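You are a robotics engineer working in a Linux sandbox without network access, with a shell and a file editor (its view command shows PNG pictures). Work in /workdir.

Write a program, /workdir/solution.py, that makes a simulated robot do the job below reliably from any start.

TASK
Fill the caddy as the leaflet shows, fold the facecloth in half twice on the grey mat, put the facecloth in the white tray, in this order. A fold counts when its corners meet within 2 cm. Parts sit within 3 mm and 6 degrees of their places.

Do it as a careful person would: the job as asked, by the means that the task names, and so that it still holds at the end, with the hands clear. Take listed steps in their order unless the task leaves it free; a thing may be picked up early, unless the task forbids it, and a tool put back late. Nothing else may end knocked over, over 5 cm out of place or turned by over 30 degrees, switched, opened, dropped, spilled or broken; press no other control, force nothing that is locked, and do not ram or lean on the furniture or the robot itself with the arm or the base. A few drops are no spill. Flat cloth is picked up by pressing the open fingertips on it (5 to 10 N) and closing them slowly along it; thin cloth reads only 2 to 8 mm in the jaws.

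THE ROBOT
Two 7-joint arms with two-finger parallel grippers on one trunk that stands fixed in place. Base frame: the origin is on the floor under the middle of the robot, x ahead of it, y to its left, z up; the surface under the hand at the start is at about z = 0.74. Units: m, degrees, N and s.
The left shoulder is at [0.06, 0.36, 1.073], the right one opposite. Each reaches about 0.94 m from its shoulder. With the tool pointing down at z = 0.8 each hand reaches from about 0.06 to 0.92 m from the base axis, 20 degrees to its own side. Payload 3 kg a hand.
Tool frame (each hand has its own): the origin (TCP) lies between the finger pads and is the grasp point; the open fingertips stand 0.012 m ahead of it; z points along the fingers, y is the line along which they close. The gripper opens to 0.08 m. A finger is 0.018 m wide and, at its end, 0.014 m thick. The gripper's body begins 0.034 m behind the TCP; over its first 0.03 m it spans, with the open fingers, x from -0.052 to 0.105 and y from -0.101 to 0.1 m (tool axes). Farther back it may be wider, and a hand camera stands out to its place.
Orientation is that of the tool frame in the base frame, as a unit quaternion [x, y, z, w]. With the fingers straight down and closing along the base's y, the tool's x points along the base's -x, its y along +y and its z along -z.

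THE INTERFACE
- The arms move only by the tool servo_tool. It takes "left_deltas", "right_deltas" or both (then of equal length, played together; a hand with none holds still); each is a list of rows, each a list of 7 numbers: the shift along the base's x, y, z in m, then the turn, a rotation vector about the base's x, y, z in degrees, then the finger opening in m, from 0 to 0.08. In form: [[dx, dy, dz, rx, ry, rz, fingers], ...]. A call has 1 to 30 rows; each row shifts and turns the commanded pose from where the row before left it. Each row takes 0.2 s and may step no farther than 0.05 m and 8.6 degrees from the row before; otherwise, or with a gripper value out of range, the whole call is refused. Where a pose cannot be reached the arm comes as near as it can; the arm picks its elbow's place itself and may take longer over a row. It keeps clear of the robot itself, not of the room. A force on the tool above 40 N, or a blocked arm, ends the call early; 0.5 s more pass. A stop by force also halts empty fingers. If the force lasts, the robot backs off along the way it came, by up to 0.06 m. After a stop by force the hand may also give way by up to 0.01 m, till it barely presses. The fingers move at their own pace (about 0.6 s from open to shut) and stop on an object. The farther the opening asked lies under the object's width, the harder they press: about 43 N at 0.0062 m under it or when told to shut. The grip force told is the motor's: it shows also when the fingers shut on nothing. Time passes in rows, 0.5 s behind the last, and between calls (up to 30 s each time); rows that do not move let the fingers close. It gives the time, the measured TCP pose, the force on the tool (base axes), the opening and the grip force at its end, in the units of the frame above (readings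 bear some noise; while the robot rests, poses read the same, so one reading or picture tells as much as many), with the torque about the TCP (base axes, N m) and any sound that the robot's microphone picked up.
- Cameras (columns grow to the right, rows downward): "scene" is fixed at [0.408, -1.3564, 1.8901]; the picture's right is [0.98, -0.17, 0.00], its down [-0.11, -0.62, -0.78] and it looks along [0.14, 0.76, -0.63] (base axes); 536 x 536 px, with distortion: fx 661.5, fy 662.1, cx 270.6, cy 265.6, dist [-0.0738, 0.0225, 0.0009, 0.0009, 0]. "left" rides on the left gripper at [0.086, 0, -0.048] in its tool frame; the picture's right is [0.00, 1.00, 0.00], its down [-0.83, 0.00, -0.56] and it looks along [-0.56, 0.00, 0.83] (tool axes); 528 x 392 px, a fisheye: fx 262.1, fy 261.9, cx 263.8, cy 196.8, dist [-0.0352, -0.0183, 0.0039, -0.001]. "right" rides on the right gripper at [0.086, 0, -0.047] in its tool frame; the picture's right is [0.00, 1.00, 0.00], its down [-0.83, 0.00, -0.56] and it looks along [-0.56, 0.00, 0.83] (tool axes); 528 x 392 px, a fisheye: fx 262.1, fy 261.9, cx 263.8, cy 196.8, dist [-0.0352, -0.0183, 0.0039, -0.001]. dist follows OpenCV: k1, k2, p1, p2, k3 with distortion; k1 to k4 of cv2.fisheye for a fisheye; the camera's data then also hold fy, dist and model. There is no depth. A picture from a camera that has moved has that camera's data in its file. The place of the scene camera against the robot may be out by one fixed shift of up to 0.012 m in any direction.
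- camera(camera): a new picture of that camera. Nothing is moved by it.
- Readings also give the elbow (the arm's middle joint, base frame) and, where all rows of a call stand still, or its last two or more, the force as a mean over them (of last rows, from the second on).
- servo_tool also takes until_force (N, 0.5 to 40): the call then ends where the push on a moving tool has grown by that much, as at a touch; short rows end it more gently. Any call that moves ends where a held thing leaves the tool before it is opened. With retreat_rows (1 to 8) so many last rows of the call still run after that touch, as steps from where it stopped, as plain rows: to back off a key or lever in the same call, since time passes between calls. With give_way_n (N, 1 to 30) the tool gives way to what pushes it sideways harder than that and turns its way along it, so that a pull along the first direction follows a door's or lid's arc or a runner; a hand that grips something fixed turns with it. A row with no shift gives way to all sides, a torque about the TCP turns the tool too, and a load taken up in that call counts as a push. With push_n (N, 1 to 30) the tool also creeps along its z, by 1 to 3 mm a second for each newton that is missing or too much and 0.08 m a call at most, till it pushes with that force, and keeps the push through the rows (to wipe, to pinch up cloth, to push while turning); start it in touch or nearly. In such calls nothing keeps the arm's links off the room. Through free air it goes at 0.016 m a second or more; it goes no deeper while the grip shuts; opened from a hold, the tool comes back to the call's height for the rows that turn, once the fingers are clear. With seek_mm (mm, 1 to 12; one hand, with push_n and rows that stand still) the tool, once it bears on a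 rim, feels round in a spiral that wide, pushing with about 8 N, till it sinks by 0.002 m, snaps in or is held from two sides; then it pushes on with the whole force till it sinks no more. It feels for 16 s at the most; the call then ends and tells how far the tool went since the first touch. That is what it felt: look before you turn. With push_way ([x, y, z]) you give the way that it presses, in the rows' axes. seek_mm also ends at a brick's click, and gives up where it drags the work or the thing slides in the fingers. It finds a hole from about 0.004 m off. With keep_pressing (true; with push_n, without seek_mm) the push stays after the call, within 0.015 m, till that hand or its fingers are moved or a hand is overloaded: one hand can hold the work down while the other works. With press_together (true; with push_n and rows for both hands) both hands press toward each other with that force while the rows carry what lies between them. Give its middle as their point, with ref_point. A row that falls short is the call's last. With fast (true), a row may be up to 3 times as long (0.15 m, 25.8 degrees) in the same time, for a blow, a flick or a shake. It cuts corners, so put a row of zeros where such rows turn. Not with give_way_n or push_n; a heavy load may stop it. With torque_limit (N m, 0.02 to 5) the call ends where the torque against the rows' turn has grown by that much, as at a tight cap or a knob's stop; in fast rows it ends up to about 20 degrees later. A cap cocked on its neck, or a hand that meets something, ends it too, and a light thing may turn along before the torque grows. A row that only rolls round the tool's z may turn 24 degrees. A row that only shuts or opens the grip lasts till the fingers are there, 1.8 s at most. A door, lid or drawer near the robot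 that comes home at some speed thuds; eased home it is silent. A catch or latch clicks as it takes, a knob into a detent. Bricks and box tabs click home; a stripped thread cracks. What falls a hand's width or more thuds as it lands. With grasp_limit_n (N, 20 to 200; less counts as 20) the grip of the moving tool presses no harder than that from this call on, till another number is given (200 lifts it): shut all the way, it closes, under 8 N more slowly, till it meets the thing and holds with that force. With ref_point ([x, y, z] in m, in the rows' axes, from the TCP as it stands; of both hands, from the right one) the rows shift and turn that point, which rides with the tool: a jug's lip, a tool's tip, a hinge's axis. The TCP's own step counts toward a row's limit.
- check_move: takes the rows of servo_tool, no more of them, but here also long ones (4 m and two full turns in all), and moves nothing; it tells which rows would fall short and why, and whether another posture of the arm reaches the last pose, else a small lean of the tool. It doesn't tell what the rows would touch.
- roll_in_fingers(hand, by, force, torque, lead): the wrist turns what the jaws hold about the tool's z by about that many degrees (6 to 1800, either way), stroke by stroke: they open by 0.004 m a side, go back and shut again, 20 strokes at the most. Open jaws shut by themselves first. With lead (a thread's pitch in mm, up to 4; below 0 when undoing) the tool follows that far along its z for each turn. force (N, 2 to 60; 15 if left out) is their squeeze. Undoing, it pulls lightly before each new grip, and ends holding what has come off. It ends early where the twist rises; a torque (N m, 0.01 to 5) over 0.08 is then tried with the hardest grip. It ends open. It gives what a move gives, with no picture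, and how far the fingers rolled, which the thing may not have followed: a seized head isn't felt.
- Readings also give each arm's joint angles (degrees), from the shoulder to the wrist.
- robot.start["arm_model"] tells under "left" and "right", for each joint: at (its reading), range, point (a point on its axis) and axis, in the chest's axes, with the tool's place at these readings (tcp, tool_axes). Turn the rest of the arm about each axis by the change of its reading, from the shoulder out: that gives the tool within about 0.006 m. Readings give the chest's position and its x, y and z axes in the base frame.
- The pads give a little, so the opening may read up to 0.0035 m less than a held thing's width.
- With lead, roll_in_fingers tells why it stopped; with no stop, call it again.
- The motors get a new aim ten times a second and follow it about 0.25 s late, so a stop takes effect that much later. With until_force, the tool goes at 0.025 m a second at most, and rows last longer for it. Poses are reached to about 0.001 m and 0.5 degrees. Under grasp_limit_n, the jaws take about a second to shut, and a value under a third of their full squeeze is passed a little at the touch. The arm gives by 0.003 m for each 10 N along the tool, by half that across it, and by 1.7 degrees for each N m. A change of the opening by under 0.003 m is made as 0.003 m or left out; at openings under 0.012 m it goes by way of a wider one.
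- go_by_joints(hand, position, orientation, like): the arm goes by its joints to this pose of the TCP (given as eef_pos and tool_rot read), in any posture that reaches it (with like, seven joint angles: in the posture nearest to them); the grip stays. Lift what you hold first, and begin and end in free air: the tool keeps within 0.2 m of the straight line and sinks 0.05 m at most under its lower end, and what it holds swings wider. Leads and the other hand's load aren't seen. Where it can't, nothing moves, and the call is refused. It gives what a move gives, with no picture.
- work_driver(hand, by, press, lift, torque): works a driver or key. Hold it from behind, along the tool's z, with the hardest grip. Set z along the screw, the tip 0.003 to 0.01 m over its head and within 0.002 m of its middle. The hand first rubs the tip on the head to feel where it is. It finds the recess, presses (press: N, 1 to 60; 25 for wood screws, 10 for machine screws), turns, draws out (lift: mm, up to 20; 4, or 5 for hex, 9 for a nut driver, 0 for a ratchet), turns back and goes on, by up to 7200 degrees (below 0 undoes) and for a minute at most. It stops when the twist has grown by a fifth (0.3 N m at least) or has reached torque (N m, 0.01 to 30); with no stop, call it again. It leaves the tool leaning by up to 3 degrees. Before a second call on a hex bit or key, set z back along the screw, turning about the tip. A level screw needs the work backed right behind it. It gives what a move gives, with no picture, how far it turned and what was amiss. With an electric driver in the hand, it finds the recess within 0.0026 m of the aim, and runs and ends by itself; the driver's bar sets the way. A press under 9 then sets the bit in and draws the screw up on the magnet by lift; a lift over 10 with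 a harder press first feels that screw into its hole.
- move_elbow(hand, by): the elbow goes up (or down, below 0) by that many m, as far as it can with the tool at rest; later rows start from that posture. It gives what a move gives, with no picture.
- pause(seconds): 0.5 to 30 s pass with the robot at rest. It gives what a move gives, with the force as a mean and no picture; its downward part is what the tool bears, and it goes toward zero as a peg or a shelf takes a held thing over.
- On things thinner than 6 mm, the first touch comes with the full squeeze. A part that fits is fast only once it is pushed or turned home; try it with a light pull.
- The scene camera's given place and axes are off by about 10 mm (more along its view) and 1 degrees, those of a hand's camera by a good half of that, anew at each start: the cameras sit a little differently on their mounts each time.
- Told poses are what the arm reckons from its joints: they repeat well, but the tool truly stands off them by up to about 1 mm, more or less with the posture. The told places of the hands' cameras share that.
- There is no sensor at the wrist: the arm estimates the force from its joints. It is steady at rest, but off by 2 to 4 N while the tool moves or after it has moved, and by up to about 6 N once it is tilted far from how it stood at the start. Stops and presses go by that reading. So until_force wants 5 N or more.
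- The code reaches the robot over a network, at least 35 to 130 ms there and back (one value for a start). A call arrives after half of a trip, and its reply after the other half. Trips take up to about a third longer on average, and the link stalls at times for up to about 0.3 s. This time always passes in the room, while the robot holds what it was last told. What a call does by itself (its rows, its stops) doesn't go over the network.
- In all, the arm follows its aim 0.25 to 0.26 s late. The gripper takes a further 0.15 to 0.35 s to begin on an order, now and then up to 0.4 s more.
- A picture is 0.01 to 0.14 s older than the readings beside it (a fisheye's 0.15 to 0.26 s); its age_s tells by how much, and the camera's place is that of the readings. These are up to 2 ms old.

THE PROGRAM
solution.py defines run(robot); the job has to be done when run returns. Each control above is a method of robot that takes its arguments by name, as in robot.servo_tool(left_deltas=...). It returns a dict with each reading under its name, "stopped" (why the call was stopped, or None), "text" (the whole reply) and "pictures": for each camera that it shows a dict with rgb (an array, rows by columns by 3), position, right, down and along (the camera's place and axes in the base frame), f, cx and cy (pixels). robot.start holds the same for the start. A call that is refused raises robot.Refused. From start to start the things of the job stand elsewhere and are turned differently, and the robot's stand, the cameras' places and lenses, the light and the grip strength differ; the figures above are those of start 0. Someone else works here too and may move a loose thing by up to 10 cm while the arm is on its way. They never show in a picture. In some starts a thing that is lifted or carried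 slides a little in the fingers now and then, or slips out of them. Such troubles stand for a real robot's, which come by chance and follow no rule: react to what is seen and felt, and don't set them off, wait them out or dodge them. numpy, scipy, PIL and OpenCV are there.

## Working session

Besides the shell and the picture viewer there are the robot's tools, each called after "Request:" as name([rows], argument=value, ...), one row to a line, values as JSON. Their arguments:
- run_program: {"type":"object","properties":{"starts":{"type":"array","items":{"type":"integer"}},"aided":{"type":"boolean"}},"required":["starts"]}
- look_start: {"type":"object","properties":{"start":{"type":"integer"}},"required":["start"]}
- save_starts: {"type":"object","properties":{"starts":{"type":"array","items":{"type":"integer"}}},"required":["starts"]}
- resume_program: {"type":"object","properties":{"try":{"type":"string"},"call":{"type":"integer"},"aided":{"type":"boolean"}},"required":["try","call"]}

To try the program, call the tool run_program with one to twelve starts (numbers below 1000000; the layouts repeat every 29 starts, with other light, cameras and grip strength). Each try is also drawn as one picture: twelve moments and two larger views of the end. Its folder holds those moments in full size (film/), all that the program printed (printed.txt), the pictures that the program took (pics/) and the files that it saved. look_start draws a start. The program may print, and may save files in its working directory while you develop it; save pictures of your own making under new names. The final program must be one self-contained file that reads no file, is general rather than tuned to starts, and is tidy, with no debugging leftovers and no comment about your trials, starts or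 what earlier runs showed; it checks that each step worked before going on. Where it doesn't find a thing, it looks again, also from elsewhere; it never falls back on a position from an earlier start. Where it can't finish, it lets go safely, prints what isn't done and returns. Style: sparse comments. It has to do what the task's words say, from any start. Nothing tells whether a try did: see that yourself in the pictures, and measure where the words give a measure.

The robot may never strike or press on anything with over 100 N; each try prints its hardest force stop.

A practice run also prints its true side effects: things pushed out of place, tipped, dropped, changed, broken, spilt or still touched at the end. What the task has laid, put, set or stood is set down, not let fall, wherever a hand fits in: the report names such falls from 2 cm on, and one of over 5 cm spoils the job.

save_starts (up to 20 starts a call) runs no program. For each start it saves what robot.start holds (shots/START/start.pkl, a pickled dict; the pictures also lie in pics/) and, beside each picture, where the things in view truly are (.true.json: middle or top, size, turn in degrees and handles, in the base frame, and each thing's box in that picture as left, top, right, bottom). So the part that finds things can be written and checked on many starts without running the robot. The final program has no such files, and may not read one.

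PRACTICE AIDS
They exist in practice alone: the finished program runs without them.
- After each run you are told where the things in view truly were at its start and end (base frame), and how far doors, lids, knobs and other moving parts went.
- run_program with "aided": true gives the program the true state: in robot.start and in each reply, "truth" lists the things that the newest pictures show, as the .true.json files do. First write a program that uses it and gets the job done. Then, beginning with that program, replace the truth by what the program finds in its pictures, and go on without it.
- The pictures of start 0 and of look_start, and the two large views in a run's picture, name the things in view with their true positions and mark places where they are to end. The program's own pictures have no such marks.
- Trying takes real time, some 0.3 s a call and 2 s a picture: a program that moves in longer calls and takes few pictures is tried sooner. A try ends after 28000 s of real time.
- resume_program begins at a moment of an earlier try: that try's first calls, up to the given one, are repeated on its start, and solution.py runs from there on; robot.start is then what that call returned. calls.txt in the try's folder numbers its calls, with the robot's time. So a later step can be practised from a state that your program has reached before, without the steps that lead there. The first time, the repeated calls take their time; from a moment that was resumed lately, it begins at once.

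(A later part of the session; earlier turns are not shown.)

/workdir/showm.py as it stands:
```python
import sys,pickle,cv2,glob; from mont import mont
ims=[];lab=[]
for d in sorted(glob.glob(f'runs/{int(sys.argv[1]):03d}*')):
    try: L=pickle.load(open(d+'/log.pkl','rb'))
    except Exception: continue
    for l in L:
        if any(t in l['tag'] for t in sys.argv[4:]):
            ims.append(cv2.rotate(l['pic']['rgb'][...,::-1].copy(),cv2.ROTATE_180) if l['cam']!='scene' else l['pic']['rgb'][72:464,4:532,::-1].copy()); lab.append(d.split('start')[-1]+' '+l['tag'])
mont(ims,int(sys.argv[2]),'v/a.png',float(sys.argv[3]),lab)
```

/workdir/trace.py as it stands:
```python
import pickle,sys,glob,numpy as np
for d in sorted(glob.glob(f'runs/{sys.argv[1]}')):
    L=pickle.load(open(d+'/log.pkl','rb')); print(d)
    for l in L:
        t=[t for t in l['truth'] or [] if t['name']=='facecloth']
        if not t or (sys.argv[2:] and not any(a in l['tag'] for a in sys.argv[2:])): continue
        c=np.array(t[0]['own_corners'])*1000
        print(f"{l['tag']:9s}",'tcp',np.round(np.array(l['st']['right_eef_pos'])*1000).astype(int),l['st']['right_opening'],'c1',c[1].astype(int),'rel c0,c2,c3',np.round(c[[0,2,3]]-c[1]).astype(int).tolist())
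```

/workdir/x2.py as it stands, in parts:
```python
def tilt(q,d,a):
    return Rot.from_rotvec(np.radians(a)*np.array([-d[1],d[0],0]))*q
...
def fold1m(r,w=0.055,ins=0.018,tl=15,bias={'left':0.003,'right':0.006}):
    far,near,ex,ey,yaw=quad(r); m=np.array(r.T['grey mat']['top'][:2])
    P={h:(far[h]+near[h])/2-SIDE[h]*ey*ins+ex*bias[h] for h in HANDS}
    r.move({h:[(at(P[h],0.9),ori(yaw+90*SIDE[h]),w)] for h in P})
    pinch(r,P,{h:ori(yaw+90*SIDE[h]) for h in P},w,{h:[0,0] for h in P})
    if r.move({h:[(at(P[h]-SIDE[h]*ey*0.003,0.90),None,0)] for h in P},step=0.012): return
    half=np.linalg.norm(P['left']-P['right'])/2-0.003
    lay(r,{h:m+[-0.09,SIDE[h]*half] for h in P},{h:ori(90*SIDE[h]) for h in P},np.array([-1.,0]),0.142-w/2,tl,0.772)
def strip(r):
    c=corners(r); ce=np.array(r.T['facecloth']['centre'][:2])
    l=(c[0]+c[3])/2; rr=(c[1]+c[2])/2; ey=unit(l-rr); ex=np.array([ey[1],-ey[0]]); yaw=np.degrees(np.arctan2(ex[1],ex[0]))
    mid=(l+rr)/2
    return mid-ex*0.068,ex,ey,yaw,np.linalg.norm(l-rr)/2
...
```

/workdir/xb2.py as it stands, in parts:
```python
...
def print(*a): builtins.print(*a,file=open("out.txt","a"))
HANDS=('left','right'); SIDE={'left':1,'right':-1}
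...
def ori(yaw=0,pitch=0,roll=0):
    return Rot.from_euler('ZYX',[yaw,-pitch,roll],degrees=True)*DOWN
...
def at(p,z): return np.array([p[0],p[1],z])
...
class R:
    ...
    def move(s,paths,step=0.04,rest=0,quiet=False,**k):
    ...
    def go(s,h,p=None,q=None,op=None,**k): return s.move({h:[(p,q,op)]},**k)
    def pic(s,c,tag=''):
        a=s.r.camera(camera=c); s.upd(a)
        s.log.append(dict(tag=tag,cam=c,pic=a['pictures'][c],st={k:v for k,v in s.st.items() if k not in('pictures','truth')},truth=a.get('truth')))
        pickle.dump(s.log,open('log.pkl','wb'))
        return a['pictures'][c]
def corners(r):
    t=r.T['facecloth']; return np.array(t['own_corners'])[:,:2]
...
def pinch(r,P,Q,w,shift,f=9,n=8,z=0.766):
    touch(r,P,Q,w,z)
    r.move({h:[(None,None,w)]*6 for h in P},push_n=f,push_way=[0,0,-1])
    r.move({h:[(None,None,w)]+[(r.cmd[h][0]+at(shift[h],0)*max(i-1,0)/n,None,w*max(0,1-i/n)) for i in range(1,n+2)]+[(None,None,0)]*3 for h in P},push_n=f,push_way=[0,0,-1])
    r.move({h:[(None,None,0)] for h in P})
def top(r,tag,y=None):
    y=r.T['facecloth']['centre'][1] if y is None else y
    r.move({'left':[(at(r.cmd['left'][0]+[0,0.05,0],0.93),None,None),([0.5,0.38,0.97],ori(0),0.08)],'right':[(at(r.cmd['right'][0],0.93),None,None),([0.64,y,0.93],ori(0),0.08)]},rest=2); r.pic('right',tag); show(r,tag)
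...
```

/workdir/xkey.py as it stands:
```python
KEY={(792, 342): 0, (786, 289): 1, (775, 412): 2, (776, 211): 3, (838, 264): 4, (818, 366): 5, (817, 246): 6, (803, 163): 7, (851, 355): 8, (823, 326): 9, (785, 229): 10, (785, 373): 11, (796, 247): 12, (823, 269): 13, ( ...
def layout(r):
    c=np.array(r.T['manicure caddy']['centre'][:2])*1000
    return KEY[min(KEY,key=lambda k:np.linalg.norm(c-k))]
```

```bash
cd /workdir; cat > x6.py <<'E'
def shear(r,dist=0.011,inw=0.004,over=0.002,pin=0.0,f=5,back=0.02):
    c=corners(r); ce,ex,ey,yaw,half=strip(r); h='right'
    P=c[2]+ex*(0.009-over)+ey*back
    L=(c[0]-ex*0.02+ey*(0.009-pin),ori(yaw+90),0)
    r.move({h:[(at(P,0.80),ori(yaw),0.0),(at(P,0.763),None,0)],'left':[(at(L[0],0.82),L[1],L[2]),(at(L[0],0.766),None,None)]},step=0.02)
    r.move({h:[(None,None,None)]*8 for h in HANDS},push_n=f,push_way=[0,0,-1])
    r.move({h:[(r.cmd[h][0]-at(ey*dist+ex*inw,0),None,None)],'left':[(None,None,None)]},step=0.003,rest=1,push_n=f,push_way=[0,0,-1])
    r.move({h:[(r.cmd[h][0]+[0,0,0.04],None,None)] for h in HANDS},step=0.02); top(r,'sheared')
def flip3(r,w,ins,dx,roll=0,zend=0.778,op=0.045,H=0.10,a=0.004):
    ce,ex,ey,yaw,half=strip(r); h='right'; G=ce+ex*dx+ey*(half-ins-w/2); q=tilt(ori(yaw),ey,roll)
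    pinch(r,{h:G},{h:q},w,{h:[0,0]},f=9,z=0.770); r.pic(h,'2pinched'); G=r.cmd[h][0][:2]
    c1=corners(r)[1]; m=(G-c1)@ey; E=G-ey*(2*m-0.304-a); print('ell',round(301-m*1000))
    def way(t): return at(G+(E-G)*(1-np.cos(np.radians(t)))/2,0.762+(zend-0.762)*t/180+H*np.sin(np.radians(t))),ori(yaw),0
    r.move({h:[way(t) for t in (5,15,30,45,60,75,90)]},step=0.02,rest=1); r.pic(h,'2hang')
    r.move({h:[way(t) for t in (105,120,135,150,162,172,180)]},step=0.02,rest=2); r.pic(h,'2down')
    r.go(h,op=op,rest=3); r.go(h,r.cmd[h][0]+[0,0,0.06],step=0.015); top(r,'top2')
    c=corners(r)
    if (c[0]-c[1])@ey>0.04:
        S=E-ex*dx+ey*max((c[0]-E)@ey+0.02,0.03)
        r.move({h:[(at(S,0.83),ori(yaw-90),0.07),(at(S,0.779),None,None)]},step=0.03); r.pic(h,'2sw')
        r.go(h,at(E-ex*dx-ey*0.05,0.779),step=0.012); r.go(h,r.cmd[h][0]+[0,0,0.06]); top(r,'top2b')
E
cat > x5.py <<'E'
def run(robot):
    r=R(robot)
    V={0:(0,.032,.007,.015),1:(0,.038,.007,.02),2:(0,.045,.007,.015,0,.792,.06),22:(0,.045,-.004,.015,10),24:(0,.034,-.002,.02,12),25:(1,.045,.009,.015)}[layout(r)]
    print('VAR',V)
    fold1m(r); top(r,'top1')
    if V[0]: shear(r)
    flip3(r,*V[1:])
E
cat xb2.py xkey.py x2.py x4.py x6.py x5.py > solution.py
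```

```text
(no output)
```

Request:
run_program(starts=[0,1,2,22,24,25], aided=true)

```text
start 0: the program ran to its end; ended at 72 s after 33 calls; force stops 0; side effects: none; picture: runs/022_start0/film.png
truly, at the start (base frame, m): manicure caddy middle [0.792, 0.342, 0.752], turned 83.0 degrees; hand mist bottle middle [0.736, 0.498, 0.783], turned 88.0 degrees; cotton pad jar middle [0.603, 0.276, 0.765], turned -163.0 degrees; buffer block middle [0.83, 0.144, 0.782], turned -1.0 degrees; hand balm tub middle [0.605, 0.152, 0.766], turned -49.0 degrees; finger bowl middle [0.561, 0.355, 0.757], turned -81.0 degrees; cuticle oil dropper middle [0.676, 0.507, 0.775], turned 61.0 degrees; scrubbing brush middle [0.7, 0.133, 0.752], turned 173.0 degrees; wooden jar lid middle [0.529, -0.31, 0.753], turned 125.0 degrees; facecloth middle [0.693, -0.086, 0.743], its own corners [[0.53, 0.054, 0.743], [0.563, -0.246, 0.743], [0.845, -0.221, 0.743], [0.813, 0.078, 0.744]], 100% lying open; grey mat top [0.695, -0.06, 0.74], turned -90.0 degrees; tray top [0.736, -0.393, 0.744], turned -90.0 degrees; white tray middle [0.736, -0.393, 0.755], turned -90.0 degrees
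truly, at the end (base frame, m): manicure caddy middle [0.792, 0.342, 0.752], turned 83.0 degrees; hand mist bottle middle [0.736, 0.498, 0.783], turned 88.0 degrees; cotton pad jar middle [0.603, 0.276, 0.765], turned -163.0 degrees; buffer block middle [0.83, 0.144, 0.782], turned -1.0 degrees; hand balm tub middle [0.605, 0.152, 0.766], turned -49.0 degrees; finger bowl middle [0.561, 0.355, 0.757], turned -81.0 degrees; cuticle oil dropper middle [0.676, 0.507, 0.775], turned 61.0 degrees; scrubbing brush middle [0.7, 0.133, 0.752], turned 173.0 degrees; wooden jar lid middle [0.529, -0.31, 0.753], turned 125.0 degrees; facecloth middle [0.674, -0.127, 0.752], its own corners [[0.736, -0.007, 0.743], [0.752, -0.193, 0.743], [0.768, -0.192, 0.743], [0.75, -0.2, 0.755]], 36% lying open; grey mat top [0.695, -0.06, 0.74], turned -90.0 degrees; tray top [0.736, -0.393, 0.744], turned -90.0 degrees; white tray middle [0.736, -0.393, 0.755], turned -90.0 degrees; manicure leaflet middle [1.023, -0.044, 0.873], turned -76.0 degrees

start 1: the program ran to its end; ended at 71 s after 33 calls; force stops 0; side effects: none; picture: runs/022_start1/film.png
truly, at the start (base frame, m): manicure caddy middle [0.786, 0.289, 0.752], turned -92.0 degrees; hand mist bottle middle [0.78, 0.509, 0.783], turned 40.0 degrees; cotton pad jar middle [0.666, 0.262, 0.765], turned -81.0 degrees; buffer block middle [0.603, 0.486, 0.782], turned 55.0 degrees; hand balm tub middle [0.664, 0.162, 0.766], turned -11.0 degrees; finger bowl middle [0.611, 0.36, 0.757], turned -122.0 degrees; cuticle oil dropper middle [0.556, 0.249, 0.775], turned -162.0 degrees; scrubbing brush middle [0.592, 0.165, 0.752], turned 128.0 degrees; wooden jar lid middle [0.55, -0.371, 0.753],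 turned 26.0 degrees; facecloth middle [0.721, -0.085, 0.743], its own corners [[0.601, 0.093, 0.743], [0.553, -0.205, 0.743], [0.832, -0.256, 0.743], [0.88, 0.041, 0.744]], 100% lying open; grey mat top [0.695, -0.06, 0.74], turned -90.0 degrees; tray top [0.704, -0.372, 0.744], turned -90.0 degrees; white tray middle [0.704, -0.372, 0.755], turned -90.0 degrees
truly, at the end (base frame, m): manicure caddy middle [0.786, 0.289, 0.752], turned -92.0 degrees; hand mist bottle middle [0.78, 0.509, 0.783], turned 40.0 degrees; cotton pad jar middle [0.666, 0.262, 0.765], turned -81.0 degrees; buffer block middle [0.603, 0.486, 0.782], turned 55.0 degrees; hand balm tub middle [0.664, 0.162, 0.766], turned -11.0 degrees; finger bowl middle [0.611, 0.36, 0.757], turned -122.0 degrees; cuticle oil dropper middle [0.556, 0.249, 0.775], turned -162.0 degrees; scrubbing brush middle [0.592, 0.165, 0.752], turned 128.0 degrees; wooden jar lid middle [0.55, -0.371, 0.753], turned 26.0 degrees; facecloth middle [0.67, -0.13, 0.752], its own corners [[0.718, -0.002, 0.743], [0.755, -0.19, 0.744], [0.769, -0.187, 0.745], [0.753, -0.194, 0.76]], 36% lying open; grey mat top [0.695, -0.06, 0.74], turned -90.0 degrees; tray top [0.704, -0.372, 0.744], turned -90.0 degrees; white tray middle [0.704, -0.372, 0.755], turned -90.0 degrees; manicure leaflet middle [1.003, 0.054, 0.873], turned -84.0 degrees

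start 2: the program ran to its end; ended at 67 s after 33 calls; force stops 0; side effects: none; picture: runs/022_start2/film.png
truly, at the start (base frame, m): manicure caddy middle [0.775, 0.412, 0.752], turned 62.0 degrees; hand mist bottle middle [0.627, 0.426, 0.783], turned 10.0 degrees; cotton pad jar middle [0.586, 0.359, 0.765], turned -5.0 degrees; buffer block middle [0.601, 0.509, 0.782], turned 55.0 degrees; hand balm tub middle [0.724, 0.191, 0.766], turned -52.0 degrees; finger bowl middle [0.562, 0.438, 0.757], turned -94.0 degrees; cuticle oil dropper middle [0.627, 0.201, 0.775], turned 122.0 degrees; scrubbing brush middle [0.555, 0.226, 0.752], turned -67.0 degrees; wooden jar lid middle [0.563, -0.333, 0.753], turned -173.0 degrees; facecloth middle [0.698, -0.026, 0.743], its own corners [[0.56, 0.138, 0.743], [0.544, -0.163, 0.743], [0.827, -0.184, 0.743], [0.843, 0.117, 0.744]], 100% lying open; grey mat top [0.695, -0.01, 0.74], turned -90.0 degrees; tray top [0.72, -0.344, 0.744], turned -88.0 degrees; white tray middle [0.72, -0.344, 0.755], turned -88.0 degrees
truly, at the end (base frame, m): manicure caddy middle [0.775, 0.412, 0.752], turned 62.0 degrees; hand mist bottle middle [0.627, 0.426, 0.783], turned 10.0 degrees; cotton pad jar middle [0.586, 0.359, 0.765], turned -5.0 degrees; buffer block middle [0.601, 0.509, 0.782], turned 55.0 degrees; hand balm tub middle [0.724, 0.191, 0.766], turned -52.0 degrees; finger bowl middle [0.562, 0.438, 0.757], turned -94.0 degrees; cuticle oil dropper middle [0.627, 0.201, 0.775], turned 122.0 degrees; scrubbing brush middle [0.555, 0.226, 0.752], turned -67.0 degrees; wooden jar lid middle [0.563, -0.333, 0.753], turned -173.0 degrees; facecloth middle [0.67, -0.109, 0.752], its own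 corners [[0.682, 0.016, 0.743], [0.766, -0.128, 0.744], [0.778, -0.121, 0.748], [0.777, -0.148, 0.757]], 35% lying open; grey mat top [0.695, -0.01, 0.74], turned -90.0 degrees; tray top [0.72, -0.344, 0.744], turned -88.0 degrees; white tray middle [0.72, -0.344, 0.755], turned -88.0 degrees

start 22: the program ran to its end; ended at 74 s after 33 calls; force stops 0; side effects: none; picture: runs/022_start22/film.png
truly, at the start (base frame, m): manicure caddy middle [0.803, 0.282, 0.752], turned -98.0 degrees; hand mist bottle middle [0.568, 0.454, 0.783], turned 142.0 degrees; cotton pad jar middle [0.655, 0.304, 0.765], turned -156.0 degrees; buffer block middle [0.655, 0.514, 0.782], turned -157.0 degrees; hand balm tub middle [0.666, 0.158, 0.766], turned -46.0 degrees; finger bowl middle [0.646, 0.396, 0.757], turned 168.0 degrees; cuticle oil dropper middle [0.577, 0.355, 0.775], turned -82.0 degrees; scrubbing brush middle [0.562, 0.15, 0.752], turned 62.0 degrees; wooden jar lid middle [0.593, -0.258, 0.753], turned 34.0 degrees; facecloth middle [0.671, -0.061, 0.743], its own corners [[0.518, 0.089, 0.743], [0.531, -0.212, 0.743], [0.815, -0.205, 0.743], [0.801, 0.095, 0.744]], 100% lying open; grey mat top [0.695, -0.06, 0.74], turned -90.0 degrees; tray top [0.832, -0.376, 0.744], turned -127.0 degrees
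truly, at the end (base frame, m): manicure caddy middle [0.803, 0.282, 0.752], turned -98.0 degrees; hand mist bottle middle [0.568, 0.454, 0.783], turned 142.0 degrees; cotton pad jar middle [0.655, 0.304, 0.765], turned -156.0 degrees; buffer block middle [0.655, 0.514, 0.782], turned -157.0 degrees; hand balm tub middle [0.666, 0.156, 0.766], turned -46.0 degrees; finger bowl middle [0.646, 0.396, 0.757], turned 168.0 degrees; cuticle oil dropper middle [0.577, 0.355, 0.775], turned -82.0 degrees; scrubbing brush middle [0.562, 0.15, 0.752], turned 62.0 degrees; wooden jar lid middle [0.593, -0.258, 0.753], turned 34.0 degrees; facecloth middle [0.662, -0.061, 0.746], its own corners [[0.721, 0.095, 0.743], [0.723, -0.207, 0.744], [0.731, -0.21, 0.749], [0.725, 0.091, 0.749]], 54% lying open; grey mat top [0.695, -0.06, 0.74], turned -90.0 degrees; tray top [0.832, -0.376, 0.744], turned -127.0 degrees; white tray middle [0.832, -0.376, 0.755], turned -127.0 degrees; manicure leaflet middle [1.018, 0.112, 0.873], turned -87.0 degrees

start 24: the program ran to its end; ended at 76 s after 33 calls; force stops 0; side effects: none; picture: runs/022_start24/film.png
truly, at the start (base frame, m): manicure caddy middle [0.789, 0.262, 0.752], turned -85.0 degrees; hand mist bottle middle [0.596, 0.359, 0.783], turned -112.0 degrees; cotton pad jar middle [0.663, 0.27, 0.765], turned -13.0 degrees; buffer block middle [0.675, 0.187, 0.782], turned -11.0 degrees; hand balm tub middle [0.564, 0.215, 0.766], turned -46.0 degrees; finger bowl middle [0.746, 0.45, 0.757], turned -36.0 degrees; cuticle oil dropper middle [0.542, 0.35, 0.775], turned -130.0 degrees; scrubbing brush middle [0.635, 0.107, 0.752], turned 130.0 degrees; wooden jar lid middle [0.54, -0.427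, 0.753], turned -79.0 degrees; facecloth middle [0.716, -0.131, 0.743], its own corners [[0.558, 0.013, 0.743], [0.581, -0.287, 0.743], [0.864, -0.271, 0.743], [0.841, 0.029, 0.744]], 100% lying open; grey mat top [0.695, -0.11, 0.74], turned -90.0 degrees; tray top [0.709, -0.396, 0.744], turned -90.0 degrees; white tray middle [0.709, -0.396, 0.755], turned -90.0 degrees
truly, at the end (base frame, m): manicure caddy middle [0.789, 0.262, 0.752], turned -85.0 degrees; hand mist bottle middle [0.596, 0.359, 0.783], turned -112.0 degrees; cotton pad jar middle [0.663, 0.27, 0.765], turned -13.0 degrees; buffer block middle [0.675, 0.187, 0.782], turned -11.0 degrees; hand balm tub middle [0.564, 0.215, 0.766], turned -46.0 degrees; finger bowl middle [0.746, 0.45, 0.757], turned -36.0 degrees; cuticle oil dropper middle [0.542, 0.35, 0.775], turned -130.0 degrees; scrubbing brush middle [0.635, 0.107, 0.752], turned 130.0 degrees; wooden jar lid middle [0.54, -0.427, 0.753], turned -79.0 degrees; facecloth middle [0.676, -0.261, 0.757], its own corners [[0.762, -0.158, 0.743], [0.74, -0.299, 0.743], [0.749, -0.314, 0.752], [0.728, -0.315, 0.763]], 28% lying open; grey mat top [0.695, -0.11, 0.74], turned -90.0 degrees; tray top [0.713, -0.418, 0.744], turned -87.0 degrees; white tray middle [0.713, -0.418, 0.755], turned -87.0 degrees

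start 25: the program ran to its end; ended at 76 s after 33 calls; force stops 0; side effects: none; picture: runs/022_start25/film.png
truly, at the start (base frame, m): manicure caddy middle [0.776, 0.332, 0.752], turned -97.0 degrees; hand mist bottle middle [0.64, 0.391, 0.783], turned 154.0 degrees; cotton pad jar middle [0.832, 0.083, 0.765], turned 73.0 degrees; buffer block middle [0.632, 0.154, 0.782], turned 178.0 degrees; hand balm tub middle [0.56, 0.09, 0.766], turned -67.0 degrees; finger bowl middle [0.567, 0.406, 0.757], turned 118.0 degrees; cuticle oil dropper middle [0.582, 0.29, 0.775], turned 141.0 degrees; scrubbing brush middle [0.586, 0.219, 0.752], turned -179.0 degrees; wooden jar lid middle [0.539, -0.348, 0.753], turned -177.0 degrees; facecloth middle [0.675, -0.118, 0.743], its own corners [[0.522, 0.032, 0.743], [0.535, -0.269, 0.743], [0.819, -0.262, 0.743], [0.805, 0.038, 0.744]], 100% lying open; grey mat top [0.695, -0.11, 0.74], turned -90.0 degrees; tray top [0.731, -0.43, 0.744], turned -77.0 degrees; white tray middle [0.731, -0.43, 0.755], turned -77.0 degrees
truly, at the end (base frame, m): manicure caddy middle [0.776, 0.332, 0.752], turned -97.0 degrees; hand mist bottle middle [0.64, 0.391, 0.783], turned 154.0 degrees; cotton pad jar middle [0.832, 0.083, 0.765], turned 73.0 degrees; buffer block middle [0.632, 0.154, 0.782], turned 178.0 degrees; hand balm tub middle [0.56, 0.09, 0.766], turned -67.0 degrees; finger bowl middle [0.567, 0.406, 0.757], turned 118.0 degrees; cuticle oil dropper middle [0.582, 0.29, 0.775], turned 141.0 degrees; scrubbing brush middle [0.586, 0.219, 0.752], turned -179.0 degrees; wooden jar lid middle [0.539, -0.348, 0.753], turned -177.0 degrees; facecloth middle [0.662, -0.188, 0.753], its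 own corners [[0.721, -0.264, 0.758], [0.72, -0.251, 0.743], [0.733, -0.253, 0.748], [0.721, -0.279, 0.744]], 28% lying open; grey mat top [0.695, -0.11, 0.74], turned -90.0 degrees; tray top [0.731, -0.43, 0.744], turned -77.0 degrees; white tray middle [0.731, -0.43, 0.755], turned -77.0 degrees; manicure leaflet middle [1.044, -0.058, 0.873], turned -108.0 degrees
```

```bash
cd /workdir; python3 trace.py '022*' | cut -c1-150; grep -h "ell" runs/022*/out.txt | tr '\n' ' '; python3 showm.py 22 5 0.6 2pinched 2hang 2down top2 
```

```text
runs/022_start0
top1      tcp [640 -87 929] 0.0792 c1 [ 716 -207  744] rel c0,c2,c3 [[2, 302, -1], [14, -5, -1], [12, 296, 2]]
2pinched  tcp [672  69 759] 0.0043 c1 [ 721 -194  743] rel c0,c2,c3 [[-5, 300, 0], [15, -3, 0], [-11, 291, 17]]
2hang     tcp [670 -40 865] 0.0043 c1 [ 721 -194  743] rel c0,c2,c3 [[-2, 298, 9], [15, -3, 0], [-37, 188, 112]]
2down     tcp [ 671 -148  778] 0.0043 c1 [ 721 -194  743] rel c0,c2,c3 [[50, 171, 0], [15, -3, 0], [-34, 80, 28]]
top2      tcp [ 640 -101  931] 0.0799 c1 [ 721 -193  743] rel c0,c2,c3 [[55, 176, 0], [15, -4, 0], [-5, -5, 13]]
2sw       tcp [657   4 780] 0.0698 c1 [ 721 -193  743] rel c0,c2,c3 [[55, 176, 0], [15, -4, 0], [-5, -5, 13]]
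top2b     tcp [ 640 -102  930] 0.0799 c1 [ 752 -193  743] rel c0,c2,c3 [[-16, 186, 0], [16, 1, 0], [-2, -7, 12]]
runs/022_start1
top1      tcp [640 -86 929] 0.0799 c1 [ 717 -209  744] rel c0,c2,c3 [[1, 302, -1], [14, -2, 0], [9, 298, 3]]
2pinched  tcp [676  64 758] 0.0064 c1 [ 721 -194  744] rel c0,c2,c3 [[-7, 297, -1], [14, -2, 0], [-13, 290, 4]]
2hang     tcp [675 -39 865] 0.0045 c1 [ 721 -194  744] rel c0,c2,c3 [[3, 294, 17], [14, -2, 0], [-24, 189, 108]]
2down     tcp [ 677 -144  778] 0.0045 c1 [ 721 -194  744] rel c0,c2,c3 [[49, 168, -1], [14, -2, 1], [-11, 79, 19]]
top2      tcp [ 640 -101  930] 0.0799 c1 [ 721 -194  744] rel c0,c2,c3 [[56, 180, -1], [14, -2, 1], [-5, -2, 17]]
2sw       tcp [657   4 779] 0.07 c1 [ 721 -194  744] rel c0,c2,c3 [[56, 180, -1], [14, -2, 1], [-5, -2, 17]]
top2b     tcp [640 -99 930] 0.0799 c1 [ 755 -190  744] rel c0,c2,c3 [[-37, 188, -1], [14, 3, 1], [-2, -4, 16]]
runs/022_start2
top1      tcp [640 -27 930] 0.0798 c1 [ 719 -157  744] rel c0,c2,c3 [[1, 300, -1], [13, -4, 4], [6, 297, 5]]
2pinched  tcp [671 112 760] 0.0062 c1 [ 722 -138  744] rel c0,c2,c3 [[-1, 297, -1], [13, -4, 4], [-21, 285, 4]]
2hang     tcp [671  15 871] 0.0045 c1 [ 723 -133  744] rel c0,c2,c3 [[15, 283, 27], [14, -4, 4], [-18, 177, 109]]
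2down     tcp [673 -82 792] 0.0045 c1 [ 723 -133  744] rel c0,c2,c3 [[56, 149, -1], [14, -4, 4], [-13, 78, 30]]
top2      tcp [640 -46 931] 0.0798 c1 [ 723 -133  744] rel c0,c2,c3 [[57, 149, -1], [14, -3, 4], [-6, -21, 14]]
2sw       tcp [656  35 780] 0.07 c1 [ 723 -133  744] rel c0,c2,c3 [[57, 149, -1], [14, -3, 4], [-6, -21, 14]]
top2b     tcp [640 -48 929] 0.0798 c1 [ 766 -128  744] rel c0,c2,c3 [[-84, 144, -1], [12, 7, 4], [11, -20, 13]]
runs/022_start22
top1      tcp [640 -61 929] 0.0797 c1 [ 723 -207  744] rel c0,c2,c3 [[-2, 302, -1], [8, -3, 5], [2, 298, 5]]
2pinched  tcp [672  76 771] 0.0 c1 [ 723 -207  744] rel c0,c2,c3 [[-2, 302, -1], [8, -3, 5], [2, 298, 5]]
2hang     tcp [672 -56 864] 0.0 c1 [ 723 -207  744] rel c0,c2,c3 [[-2, 302, -1], [8, -3, 5], [2, 298, 5]]
2down     tcp [ 675 -183  777] 0.0 c1 [ 723 -207  744] rel c0,c2,c3 [[-2, 302, -1], [8, -3, 5], [2, 298, 5]]
top2      tcp [639 -60 930] 0.0799 c1 [ 723 -207  744] rel c0,c2,c3 [[-2, 302, -1], [8, -3, 5], [2, 298, 5]]
2sw       tcp [657 114 779] 0.0699 c1 [ 723 -207  744] rel c0,c2,c3 [[-2, 302, -1], [8, -3, 5], [2, 298, 5]]
top2b     tcp [640 -62 930] 0.0799 c1 [ 723 -207  744] rel c0,c2,c3 [[-2, 302, -1], [8, -3, 5], [2, 298, 5]]
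runs/022_start24
top1      tcp [ 640 -132  930] 0.0801 c1 [ 724 -257  744] rel c0,c2,c3 [[-5, 302, -1], [7, -3, 5], [1, 298, 5]]
2pinched  tcp [676  28 758] 0.0047 c1 [ 729 -244  745] rel c0,c2,c3 [[-14, 288, -1], [8, 2, 4], [-14, 295, 6]]
2hang     tcp [678 -91 869] 0.0042 c1 [ 730 -242  745] rel c0,c2,c3 [[-9, 295, 1], [8, 1, 4], [-16, 178, 115]]
2down     tcp [ 680 -209  777] 0.0042 c1 [ 730 -242  745] rel c0,c2,c3 [[48, 182, -2], [8, 2, 4], [-13, 60, 25]]
top2      tcp [ 640 -150  929] 0.0801 c1 [ 730 -242  745] rel c0,c2,c3 [[49, 182, -2], [8, 2, 4], [-9, -7, 16]]
2sw       tcp [657 -42 779] 0.0699 c1 [ 730 -242  745] rel c0,c2,c3 [[49, 182, -2], [8, 2, 4], [-9, -7, 15]]
top2b     tcp [ 639 -150  929] 0.0801 c1 [ 740 -299  743] rel c0,c2,c3 [[22, 141, 0], [9, -15, 9], [-12, -16, 20]]
runs/022_start25
top1      tcp [ 641 -118  930] 0.08 c1 [ 721 -258  744] rel c0,c2,c3 [[2, 301, -1], [11, -2, 5], [4, 299, 6]]
sheared   tcp [ 641 -112  930] 0.08 c1 [ 716 -268  744] rel c0,c2,c3 [[15, 301, -1], [12, -3, 4], [18, 297, 6]]
2pinched  tcp [681   1 759] 0.0102 c1 [ 719 -252  744] rel c0,c2,c3 [[8, 275, -1], [13, -2, 4], [6, 283, 2]]
2hang     tcp [676 -97 864] 0.0098 c1 [ 720 -251  744] rel c0,c2,c3 [[6, 169, 90], [12, -2, 4], [3, 176, 95]]
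2down     tcp [ 674 -194  780] 0.01 c1 [ 720 -251  744] rel c0,c2,c3 [[3, 75, 20], [12, -2, 5], [0, 84, 23]]
top2      tcp [ 640 -180  930] 0.08 c1 [ 720 -251  743] rel c0,c2,c3 [[1, -13, 15], [13, -2, 5], [1, -28, 1]]
ell 38 ell 43 ell 50 ell 18 ell 28 ell 49 
```

View /workdir/v/a.png

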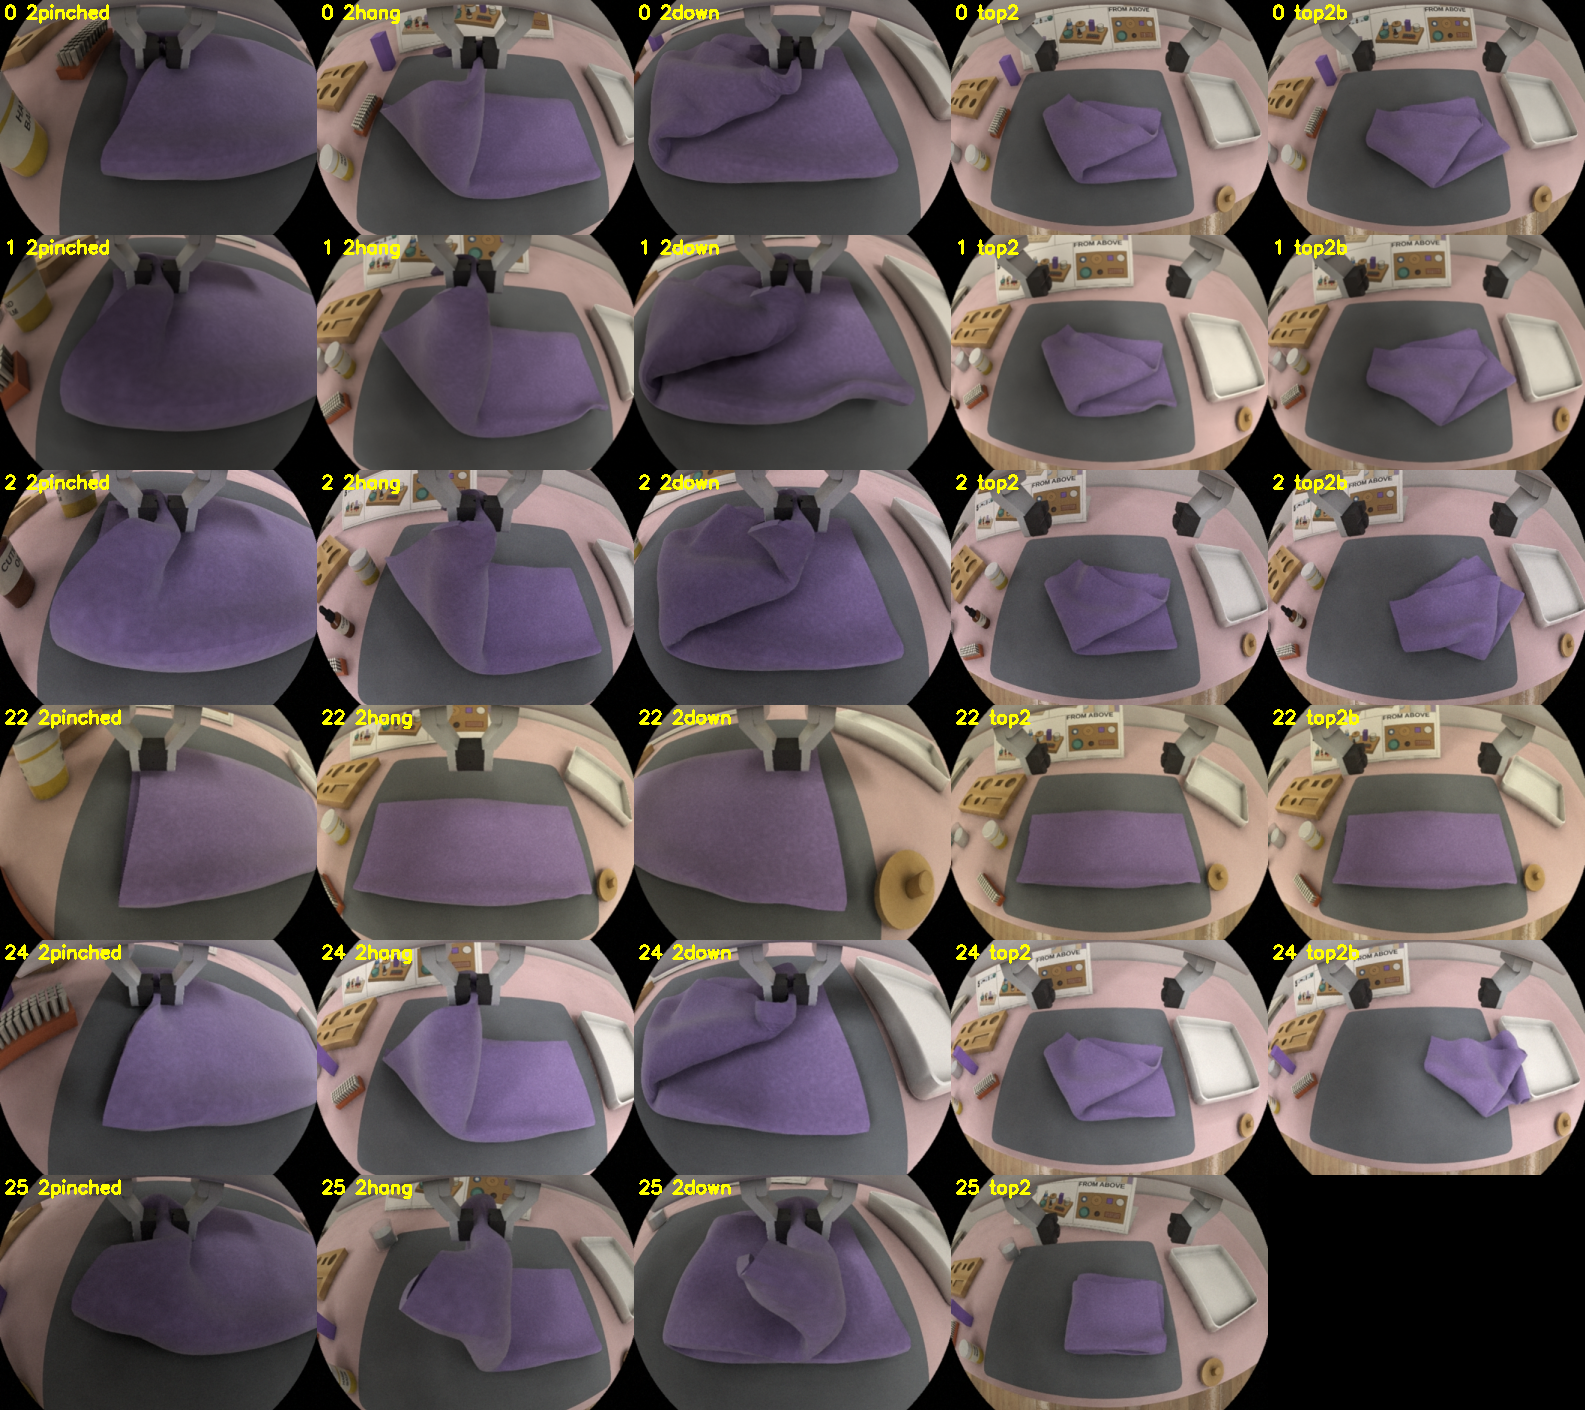

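```bash
cd /workdir; cat > x6.py <<'E'
def flip4(r,w,ins,dx,zend,mode,a=0.018,ax=0.005,H=0.10):
    ce,ex,ey,yaw,half=strip(r); h='right'; G=ce+ex*dx+ey*(half-ins-w/2); q=ori(yaw)
    pinch(r,{h:G},{h:q},w,{h:[0,0]},f=9,z=0.770); r.pic(h,'2pinched'); G=r.cmd[h][0][:2]
    c1=corners(r)[1]; m=(G-c1)@ey; E=G-ey*(2*m-0.304-a)+ex*ax; print('ell',round(301-m*1000))
    def way(t): return at(G+(E-G)*(1-np.cos(np.radians(t)))/2,0.762+(zend-0.762)*t/180+H*np.sin(np.radians(t))),ori(yaw),0
    r.move({h:[way(t) for t in (5,15,30,45,60,75,90,105,120,135,150,162,172,180)]},step=0.02,rest=2); r.pic(h,'2down')
    if mode==0: r.go(h,op=0.045,rest=3); r.go(h,r.cmd[h][0]+[0,0,0.06],step=0.015)
    else:
        r.move({h:[(None,None,0.02)]+[(at(E-ey*(o-0.016)/2,zend),None,o) for o in np.linspace(0.02,0.08,7)]},rest=2); r.pic(h,'2open')
        r.go(h,r.cmd[h][0]+at(-ey*0.02,0.05),step=0.01)
    top(r,'top2')
E
cat > x5.py <<'E'
def run(robot):
    r=R(robot)
    A=(.044,.012,.015,.784,1); B=(.040,.013,.02,.784,1); C=(.044,.012,.015,.779,0)
    V={0:A,1:A,2:A,22:B,24:B,25:C,5:C}[layout(r)]
    print('VAR',V)
    fold1m(r); top(r,'top1')
    flip4(r,*V)
E
cat xb2.py xkey.py x2.py x4.py x6.py x5.py > solution.py
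```

```text
(no output)
```

Request:
run_program(starts=[0,1,2,22,24,25], aided=true)

```text
start 0: the program ran to its end; ended at 60 s after 26 calls; force stops 0; side effects: none; picture: runs/023_start0/film.png
truly, at the start (base frame, m): manicure caddy middle [0.792, 0.342, 0.752], turned 83.0 degrees; hand mist bottle middle [0.736, 0.498, 0.783], turned 88.0 degrees; cotton pad jar middle [0.603, 0.276, 0.765], turned -163.0 degrees; buffer block middle [0.83, 0.144, 0.782], turned -1.0 degrees; hand balm tub middle [0.605, 0.152, 0.766], turned -49.0 degrees; finger bowl middle [0.561, 0.355, 0.757], turned -81.0 degrees; cuticle oil dropper middle [0.676, 0.507, 0.775], turned 61.0 degrees; scrubbing brush middle [0.7, 0.133, 0.752], turned 173.0 degrees; wooden jar lid middle [0.529, -0.31, 0.753], turned 125.0 degrees; facecloth middle [0.693, -0.086, 0.743], its own corners [[0.53, 0.054, 0.743], [0.563, -0.246, 0.743], [0.845, -0.221, 0.743], [0.813, 0.078, 0.744]], 100% lying open; grey mat top [0.695, -0.06, 0.74], turned -90.0 degrees; tray top [0.736, -0.393, 0.744], turned -90.0 degrees; white tray middle [0.736, -0.393, 0.755], turned -90.0 degrees
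truly, at the end (base frame, m): manicure caddy middle [0.792, 0.342, 0.752], turned 83.0 degrees; hand mist bottle middle [0.736, 0.498, 0.783], turned 88.0 degrees; cotton pad jar middle [0.603, 0.276, 0.765], turned -163.0 degrees; buffer block middle [0.83, 0.144, 0.782], turned -1.0 degrees; hand balm tub middle [0.605, 0.152, 0.766], turned -49.0 degrees; finger bowl middle [0.561, 0.355, 0.757], turned -81.0 degrees; cuticle oil dropper middle [0.676, 0.507, 0.775], turned 61.0 degrees; scrubbing brush middle [0.7, 0.133, 0.752], turned 173.0 degrees; wooden jar lid middle [0.529, -0.31, 0.753], turned 125.0 degrees; facecloth middle [0.665, -0.121, 0.753], its own corners [[0.732, -0.169, 0.761], [0.725, -0.188, 0.743], [0.733, -0.194, 0.749], [0.736, -0.201, 0.754]], 29% lying open; grey mat top [0.695, -0.06, 0.74], turned -90.0 degrees; tray top [0.736, -0.393, 0.744], turned -90.0 degrees; white tray middle [0.736, -0.393, 0.755], turned -90.0 degrees; manicure leaflet middle [1.023, -0.044, 0.873], turned -76.0 degrees

start 1: the program ran to its end; ended at 52 s after 26 calls; force stops 0; side effects: none; picture: runs/023_start1/film.png
truly, at the start (base frame, m): manicure caddy middle [0.786, 0.289, 0.752], turned -92.0 degrees; hand mist bottle middle [0.78, 0.509, 0.783], turned 40.0 degrees; cotton pad jar middle [0.666, 0.262, 0.765], turned -81.0 degrees; buffer block middle [0.603, 0.486, 0.782], turned 55.0 degrees; hand balm tub middle [0.664, 0.162, 0.766], turned -11.0 degrees; finger bowl middle [0.611, 0.36, 0.757], turned -122.0 degrees; cuticle oil dropper middle [0.556, 0.249, 0.775], turned -162.0 degrees; scrubbing brush middle [0.592, 0.165, 0.752], turned 128.0 degrees; wooden jar lid middle [0.55, -0.371, 0.753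], turned 26.0 degrees; facecloth middle [0.721, -0.085, 0.743], its own corners [[0.601, 0.093, 0.743], [0.553, -0.205, 0.743], [0.832, -0.256, 0.743], [0.88, 0.041, 0.744]], 100% lying open; grey mat top [0.695, -0.06, 0.74], turned -90.0 degrees; tray top [0.704, -0.372, 0.744], turned -90.0 degrees; white tray middle [0.704, -0.372, 0.755], turned -90.0 degrees
truly, at the end (base frame, m): manicure caddy middle [0.786, 0.289, 0.752], turned -92.0 degrees; hand mist bottle middle [0.78, 0.509, 0.783], turned 40.0 degrees; cotton pad jar middle [0.666, 0.262, 0.765], turned -81.0 degrees; buffer block middle [0.603, 0.486, 0.782], turned 55.0 degrees; hand balm tub middle [0.664, 0.162, 0.766], turned -11.0 degrees; finger bowl middle [0.611, 0.36, 0.757], turned -122.0 degrees; cuticle oil dropper middle [0.556, 0.249, 0.775], turned -162.0 degrees; scrubbing brush middle [0.592, 0.165, 0.752], turned 128.0 degrees; wooden jar lid middle [0.55, -0.371, 0.753], turned 26.0 degrees; facecloth middle [0.665, -0.114, 0.755], its own corners [[0.736, -0.112, 0.771], [0.72, -0.191, 0.744], [0.734, -0.194, 0.748], [0.739, -0.109, 0.778]], 28% lying open; grey mat top [0.695, -0.06, 0.74], turned -90.0 degrees; tray top [0.704, -0.372, 0.744], turned -90.0 degrees; white tray middle [0.704, -0.372, 0.755], turned -90.0 degrees; manicure leaflet middle [1.003, 0.054, 0.873], turned -84.0 degrees

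start 2: the program ran to its end; ended at 58 s after 26 calls; force stops 0; side effects: none; picture: runs/023_start2/film.png
truly, at the start (base frame, m): manicure caddy middle [0.775, 0.412, 0.752], turned 62.0 degrees; hand mist bottle middle [0.627, 0.426, 0.783], turned 10.0 degrees; cotton pad jar middle [0.586, 0.359, 0.765], turned -5.0 degrees; buffer block middle [0.601, 0.509, 0.782], turned 55.0 degrees; hand balm tub middle [0.724, 0.191, 0.766], turned -52.0 degrees; finger bowl middle [0.562, 0.438, 0.757], turned -94.0 degrees; cuticle oil dropper middle [0.627, 0.201, 0.775], turned 122.0 degrees; scrubbing brush middle [0.555, 0.226, 0.752], turned -67.0 degrees; wooden jar lid middle [0.563, -0.333, 0.753], turned -173.0 degrees; facecloth middle [0.698, -0.026, 0.743], its own corners [[0.56, 0.138, 0.743], [0.544, -0.163, 0.743], [0.827, -0.184, 0.743], [0.843, 0.117, 0.744]], 100% lying open; grey mat top [0.695, -0.01, 0.74], turned -90.0 degrees; tray top [0.72, -0.344, 0.744], turned -88.0 degrees; white tray middle [0.72, -0.344, 0.755], turned -88.0 degrees
truly, at the end (base frame, m): manicure caddy middle [0.775, 0.412, 0.752], turned 62.0 degrees; hand mist bottle middle [0.627, 0.426, 0.783], turned 10.0 degrees; cotton pad jar middle [0.586, 0.359, 0.765], turned -5.0 degrees; buffer block middle [0.601, 0.509, 0.782], turned 55.0 degrees; hand balm tub middle [0.724, 0.191, 0.766], turned -52.0 degrees; finger bowl middle [0.562, 0.438, 0.757], turned -94.0 degrees; cuticle oil dropper middle [0.627, 0.201, 0.775], turned 122.0 degrees; scrubbing brush middle [0.555, 0.226, 0.752], turned -67.0 degrees; wooden jar lid middle [0.563, -0.333, 0.753], turned -173.0 degrees; facecloth middle [0.664, -0.072, 0.752], its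 own corners [[0.731, -0.133, 0.761], [0.721, -0.141, 0.743], [0.734, -0.144, 0.747], [0.733, -0.155, 0.754]], 29% lying open; grey mat top [0.695, -0.01, 0.74], turned -90.0 degrees; tray top [0.72, -0.344, 0.744], turned -88.0 degrees; white tray middle [0.72, -0.344, 0.755], turned -88.0 degrees

start 22: the program ran to its end; ended at 66 s after 26 calls; force stops 0; side effects: none; picture: runs/023_start22/film.png
truly, at the start (base frame, m): manicure caddy middle [0.803, 0.282, 0.752], turned -98.0 degrees; hand mist bottle middle [0.568, 0.454, 0.783], turned 142.0 degrees; cotton pad jar middle [0.655, 0.304, 0.765], turned -156.0 degrees; buffer block middle [0.655, 0.514, 0.782], turned -157.0 degrees; hand balm tub middle [0.666, 0.158, 0.766], turned -46.0 degrees; finger bowl middle [0.646, 0.396, 0.757], turned 168.0 degrees; cuticle oil dropper middle [0.577, 0.355, 0.775], turned -82.0 degrees; scrubbing brush middle [0.562, 0.15, 0.752], turned 62.0 degrees; wooden jar lid middle [0.593, -0.258, 0.753], turned 34.0 degrees; facecloth middle [0.671, -0.061, 0.743], its own corners [[0.518, 0.089, 0.743], [0.531, -0.212, 0.743], [0.815, -0.205, 0.743], [0.801, 0.095, 0.744]], 100% lying open; grey mat top [0.695, -0.06, 0.74], turned -90.0 degrees; tray top [0.832, -0.376, 0.744], turned -127.0 degrees
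truly, at the end (base frame, m): manicure caddy middle [0.803, 0.282, 0.752], turned -98.0 degrees; hand mist bottle middle [0.568, 0.454, 0.783], turned 142.0 degrees; cotton pad jar middle [0.655, 0.304, 0.765], turned -156.0 degrees; buffer block middle [0.655, 0.514, 0.782], turned -157.0 degrees; hand balm tub middle [0.666, 0.158, 0.766], turned -46.0 degrees; finger bowl middle [0.646, 0.396, 0.757], turned 168.0 degrees; cuticle oil dropper middle [0.577, 0.355, 0.775], turned -82.0 degrees; scrubbing brush middle [0.562, 0.15, 0.752], turned 62.0 degrees; wooden jar lid middle [0.593, -0.258, 0.753], turned 34.0 degrees; facecloth middle [0.674, -0.09, 0.753], its own corners [[0.766, -0.006, 0.743], [0.728, -0.188, 0.744], [0.737, -0.191, 0.749], [0.728, -0.089, 0.761]], 37% lying open; grey mat top [0.695, -0.06, 0.74], turned -90.0 degrees; tray top [0.832, -0.376, 0.744], turned -127.0 degrees; white tray middle [0.832, -0.376, 0.755], turned -127.0 degrees; manicure leaflet middle [1.018, 0.112, 0.873], turned -87.0 degrees

start 24: the program ran to its end; ended at 58 s after 26 calls; force stops 0; side effects: none; picture: runs/023_start24/film.png
truly, at the start (base frame, m): manicure caddy middle [0.789, 0.262, 0.752], turned -85.0 degrees; hand mist bottle middle [0.596, 0.359, 0.783], turned -112.0 degrees; cotton pad jar middle [0.663, 0.27, 0.765], turned -13.0 degrees; buffer block middle [0.675, 0.187, 0.782], turned -11.0 degrees; hand balm tub middle [0.564, 0.215, 0.766], turned -46.0 degrees; finger bowl middle [0.746, 0.45, 0.757], turned -36.0 degrees; cuticle oil dropper middle [0.542, 0.35, 0.775], turned -130.0 degrees; scrubbing brush middle [0.635, 0.107, 0.752], turned 130.0 degrees; wooden jar lid middle [0.54, -0.427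, 0.753], turned -79.0 degrees; facecloth middle [0.716, -0.131, 0.743], its own corners [[0.558, 0.013, 0.743], [0.581, -0.287, 0.743], [0.864, -0.271, 0.743], [0.841, 0.029, 0.744]], 100% lying open; grey mat top [0.695, -0.11, 0.74], turned -90.0 degrees; tray top [0.709, -0.396, 0.744], turned -90.0 degrees; white tray middle [0.709, -0.396, 0.755], turned -90.0 degrees
truly, at the end (base frame, m): manicure caddy middle [0.789, 0.262, 0.752], turned -85.0 degrees; hand mist bottle middle [0.596, 0.359, 0.783], turned -112.0 degrees; cotton pad jar middle [0.663, 0.27, 0.765], turned -13.0 degrees; buffer block middle [0.675, 0.187, 0.782], turned -11.0 degrees; hand balm tub middle [0.564, 0.215, 0.766], turned -46.0 degrees; finger bowl middle [0.746, 0.45, 0.757], turned -36.0 degrees; cuticle oil dropper middle [0.542, 0.35, 0.775], turned -130.0 degrees; scrubbing brush middle [0.635, 0.107, 0.752], turned 130.0 degrees; wooden jar lid middle [0.54, -0.427, 0.753], turned -79.0 degrees; facecloth middle [0.676, -0.144, 0.752], its own corners [[0.78, -0.036, 0.743], [0.729, -0.239, 0.744], [0.738, -0.242, 0.749], [0.732, -0.176, 0.786]], 38% lying open; grey mat top [0.695, -0.11, 0.74], turned -90.0 degrees; tray top [0.709, -0.396, 0.744], turned -90.0 degrees; white tray middle [0.709, -0.396, 0.755], turned -90.0 degrees; manicure leaflet middle [1.0, 0.115, 0.873], turned -84.0 degrees

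start 25: the program ran to its end; ended at 62 s after 25 calls; force stops 0; side effects: none; picture: runs/023_start25/film.png
truly, at the start (base frame, m): manicure caddy middle [0.776, 0.332, 0.752], turned -97.0 degrees; hand mist bottle middle [0.64, 0.391, 0.783], turned 154.0 degrees; cotton pad jar middle [0.832, 0.083, 0.765], turned 73.0 degrees; buffer block middle [0.632, 0.154, 0.782], turned 178.0 degrees; hand balm tub middle [0.56, 0.09, 0.766], turned -67.0 degrees; finger bowl middle [0.567, 0.406, 0.757], turned 118.0 degrees; cuticle oil dropper middle [0.582, 0.29, 0.775], turned 141.0 degrees; scrubbing brush middle [0.586, 0.219, 0.752], turned -179.0 degrees; wooden jar lid middle [0.539, -0.348, 0.753], turned -177.0 degrees; facecloth middle [0.675, -0.118, 0.743], its own corners [[0.522, 0.032, 0.743], [0.535, -0.269, 0.743], [0.819, -0.262, 0.743], [0.805, 0.038, 0.744]], 100% lying open; grey mat top [0.695, -0.11, 0.74], turned -90.0 degrees; tray top [0.731, -0.43, 0.744], turned -77.0 degrees; white tray middle [0.731, -0.43, 0.755], turned -77.0 degrees
truly, at the end (base frame, m): manicure caddy middle [0.776, 0.332, 0.752], turned -97.0 degrees; hand mist bottle middle [0.64, 0.391, 0.783], turned 154.0 degrees; cotton pad jar middle [0.832, 0.083, 0.765], turned 73.0 degrees; buffer block middle [0.632, 0.154, 0.782], turned 178.0 degrees; hand balm tub middle [0.56, 0.09, 0.766], turned -67.0 degrees; finger bowl middle [0.567, 0.406, 0.757], turned 118.0 degrees; cuticle oil dropper middle [0.582, 0.29, 0.775], turned 141.0 degrees; scrubbing brush middle [0.586, 0.219, 0.752], turned -179.0 degrees; wooden jar lid middle [0.539, -0.348, 0.753], turned -177.0 degrees; facecloth middle [0.665, -0.166, 0.755], its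 own corners [[0.737, -0.166, 0.766], [0.722, -0.241, 0.744], [0.735, -0.244, 0.746], [0.744, -0.166, 0.773]], 28% lying open; grey mat top [0.695, -0.11, 0.74], turned -90.0 degrees; tray top [0.731, -0.43, 0.744], turned -77.0 degrees; white tray middle [0.731, -0.43, 0.755], turned -77.0 degrees; manicure leaflet middle [1.044, -0.058, 0.873], turned -108.0 degrees
```

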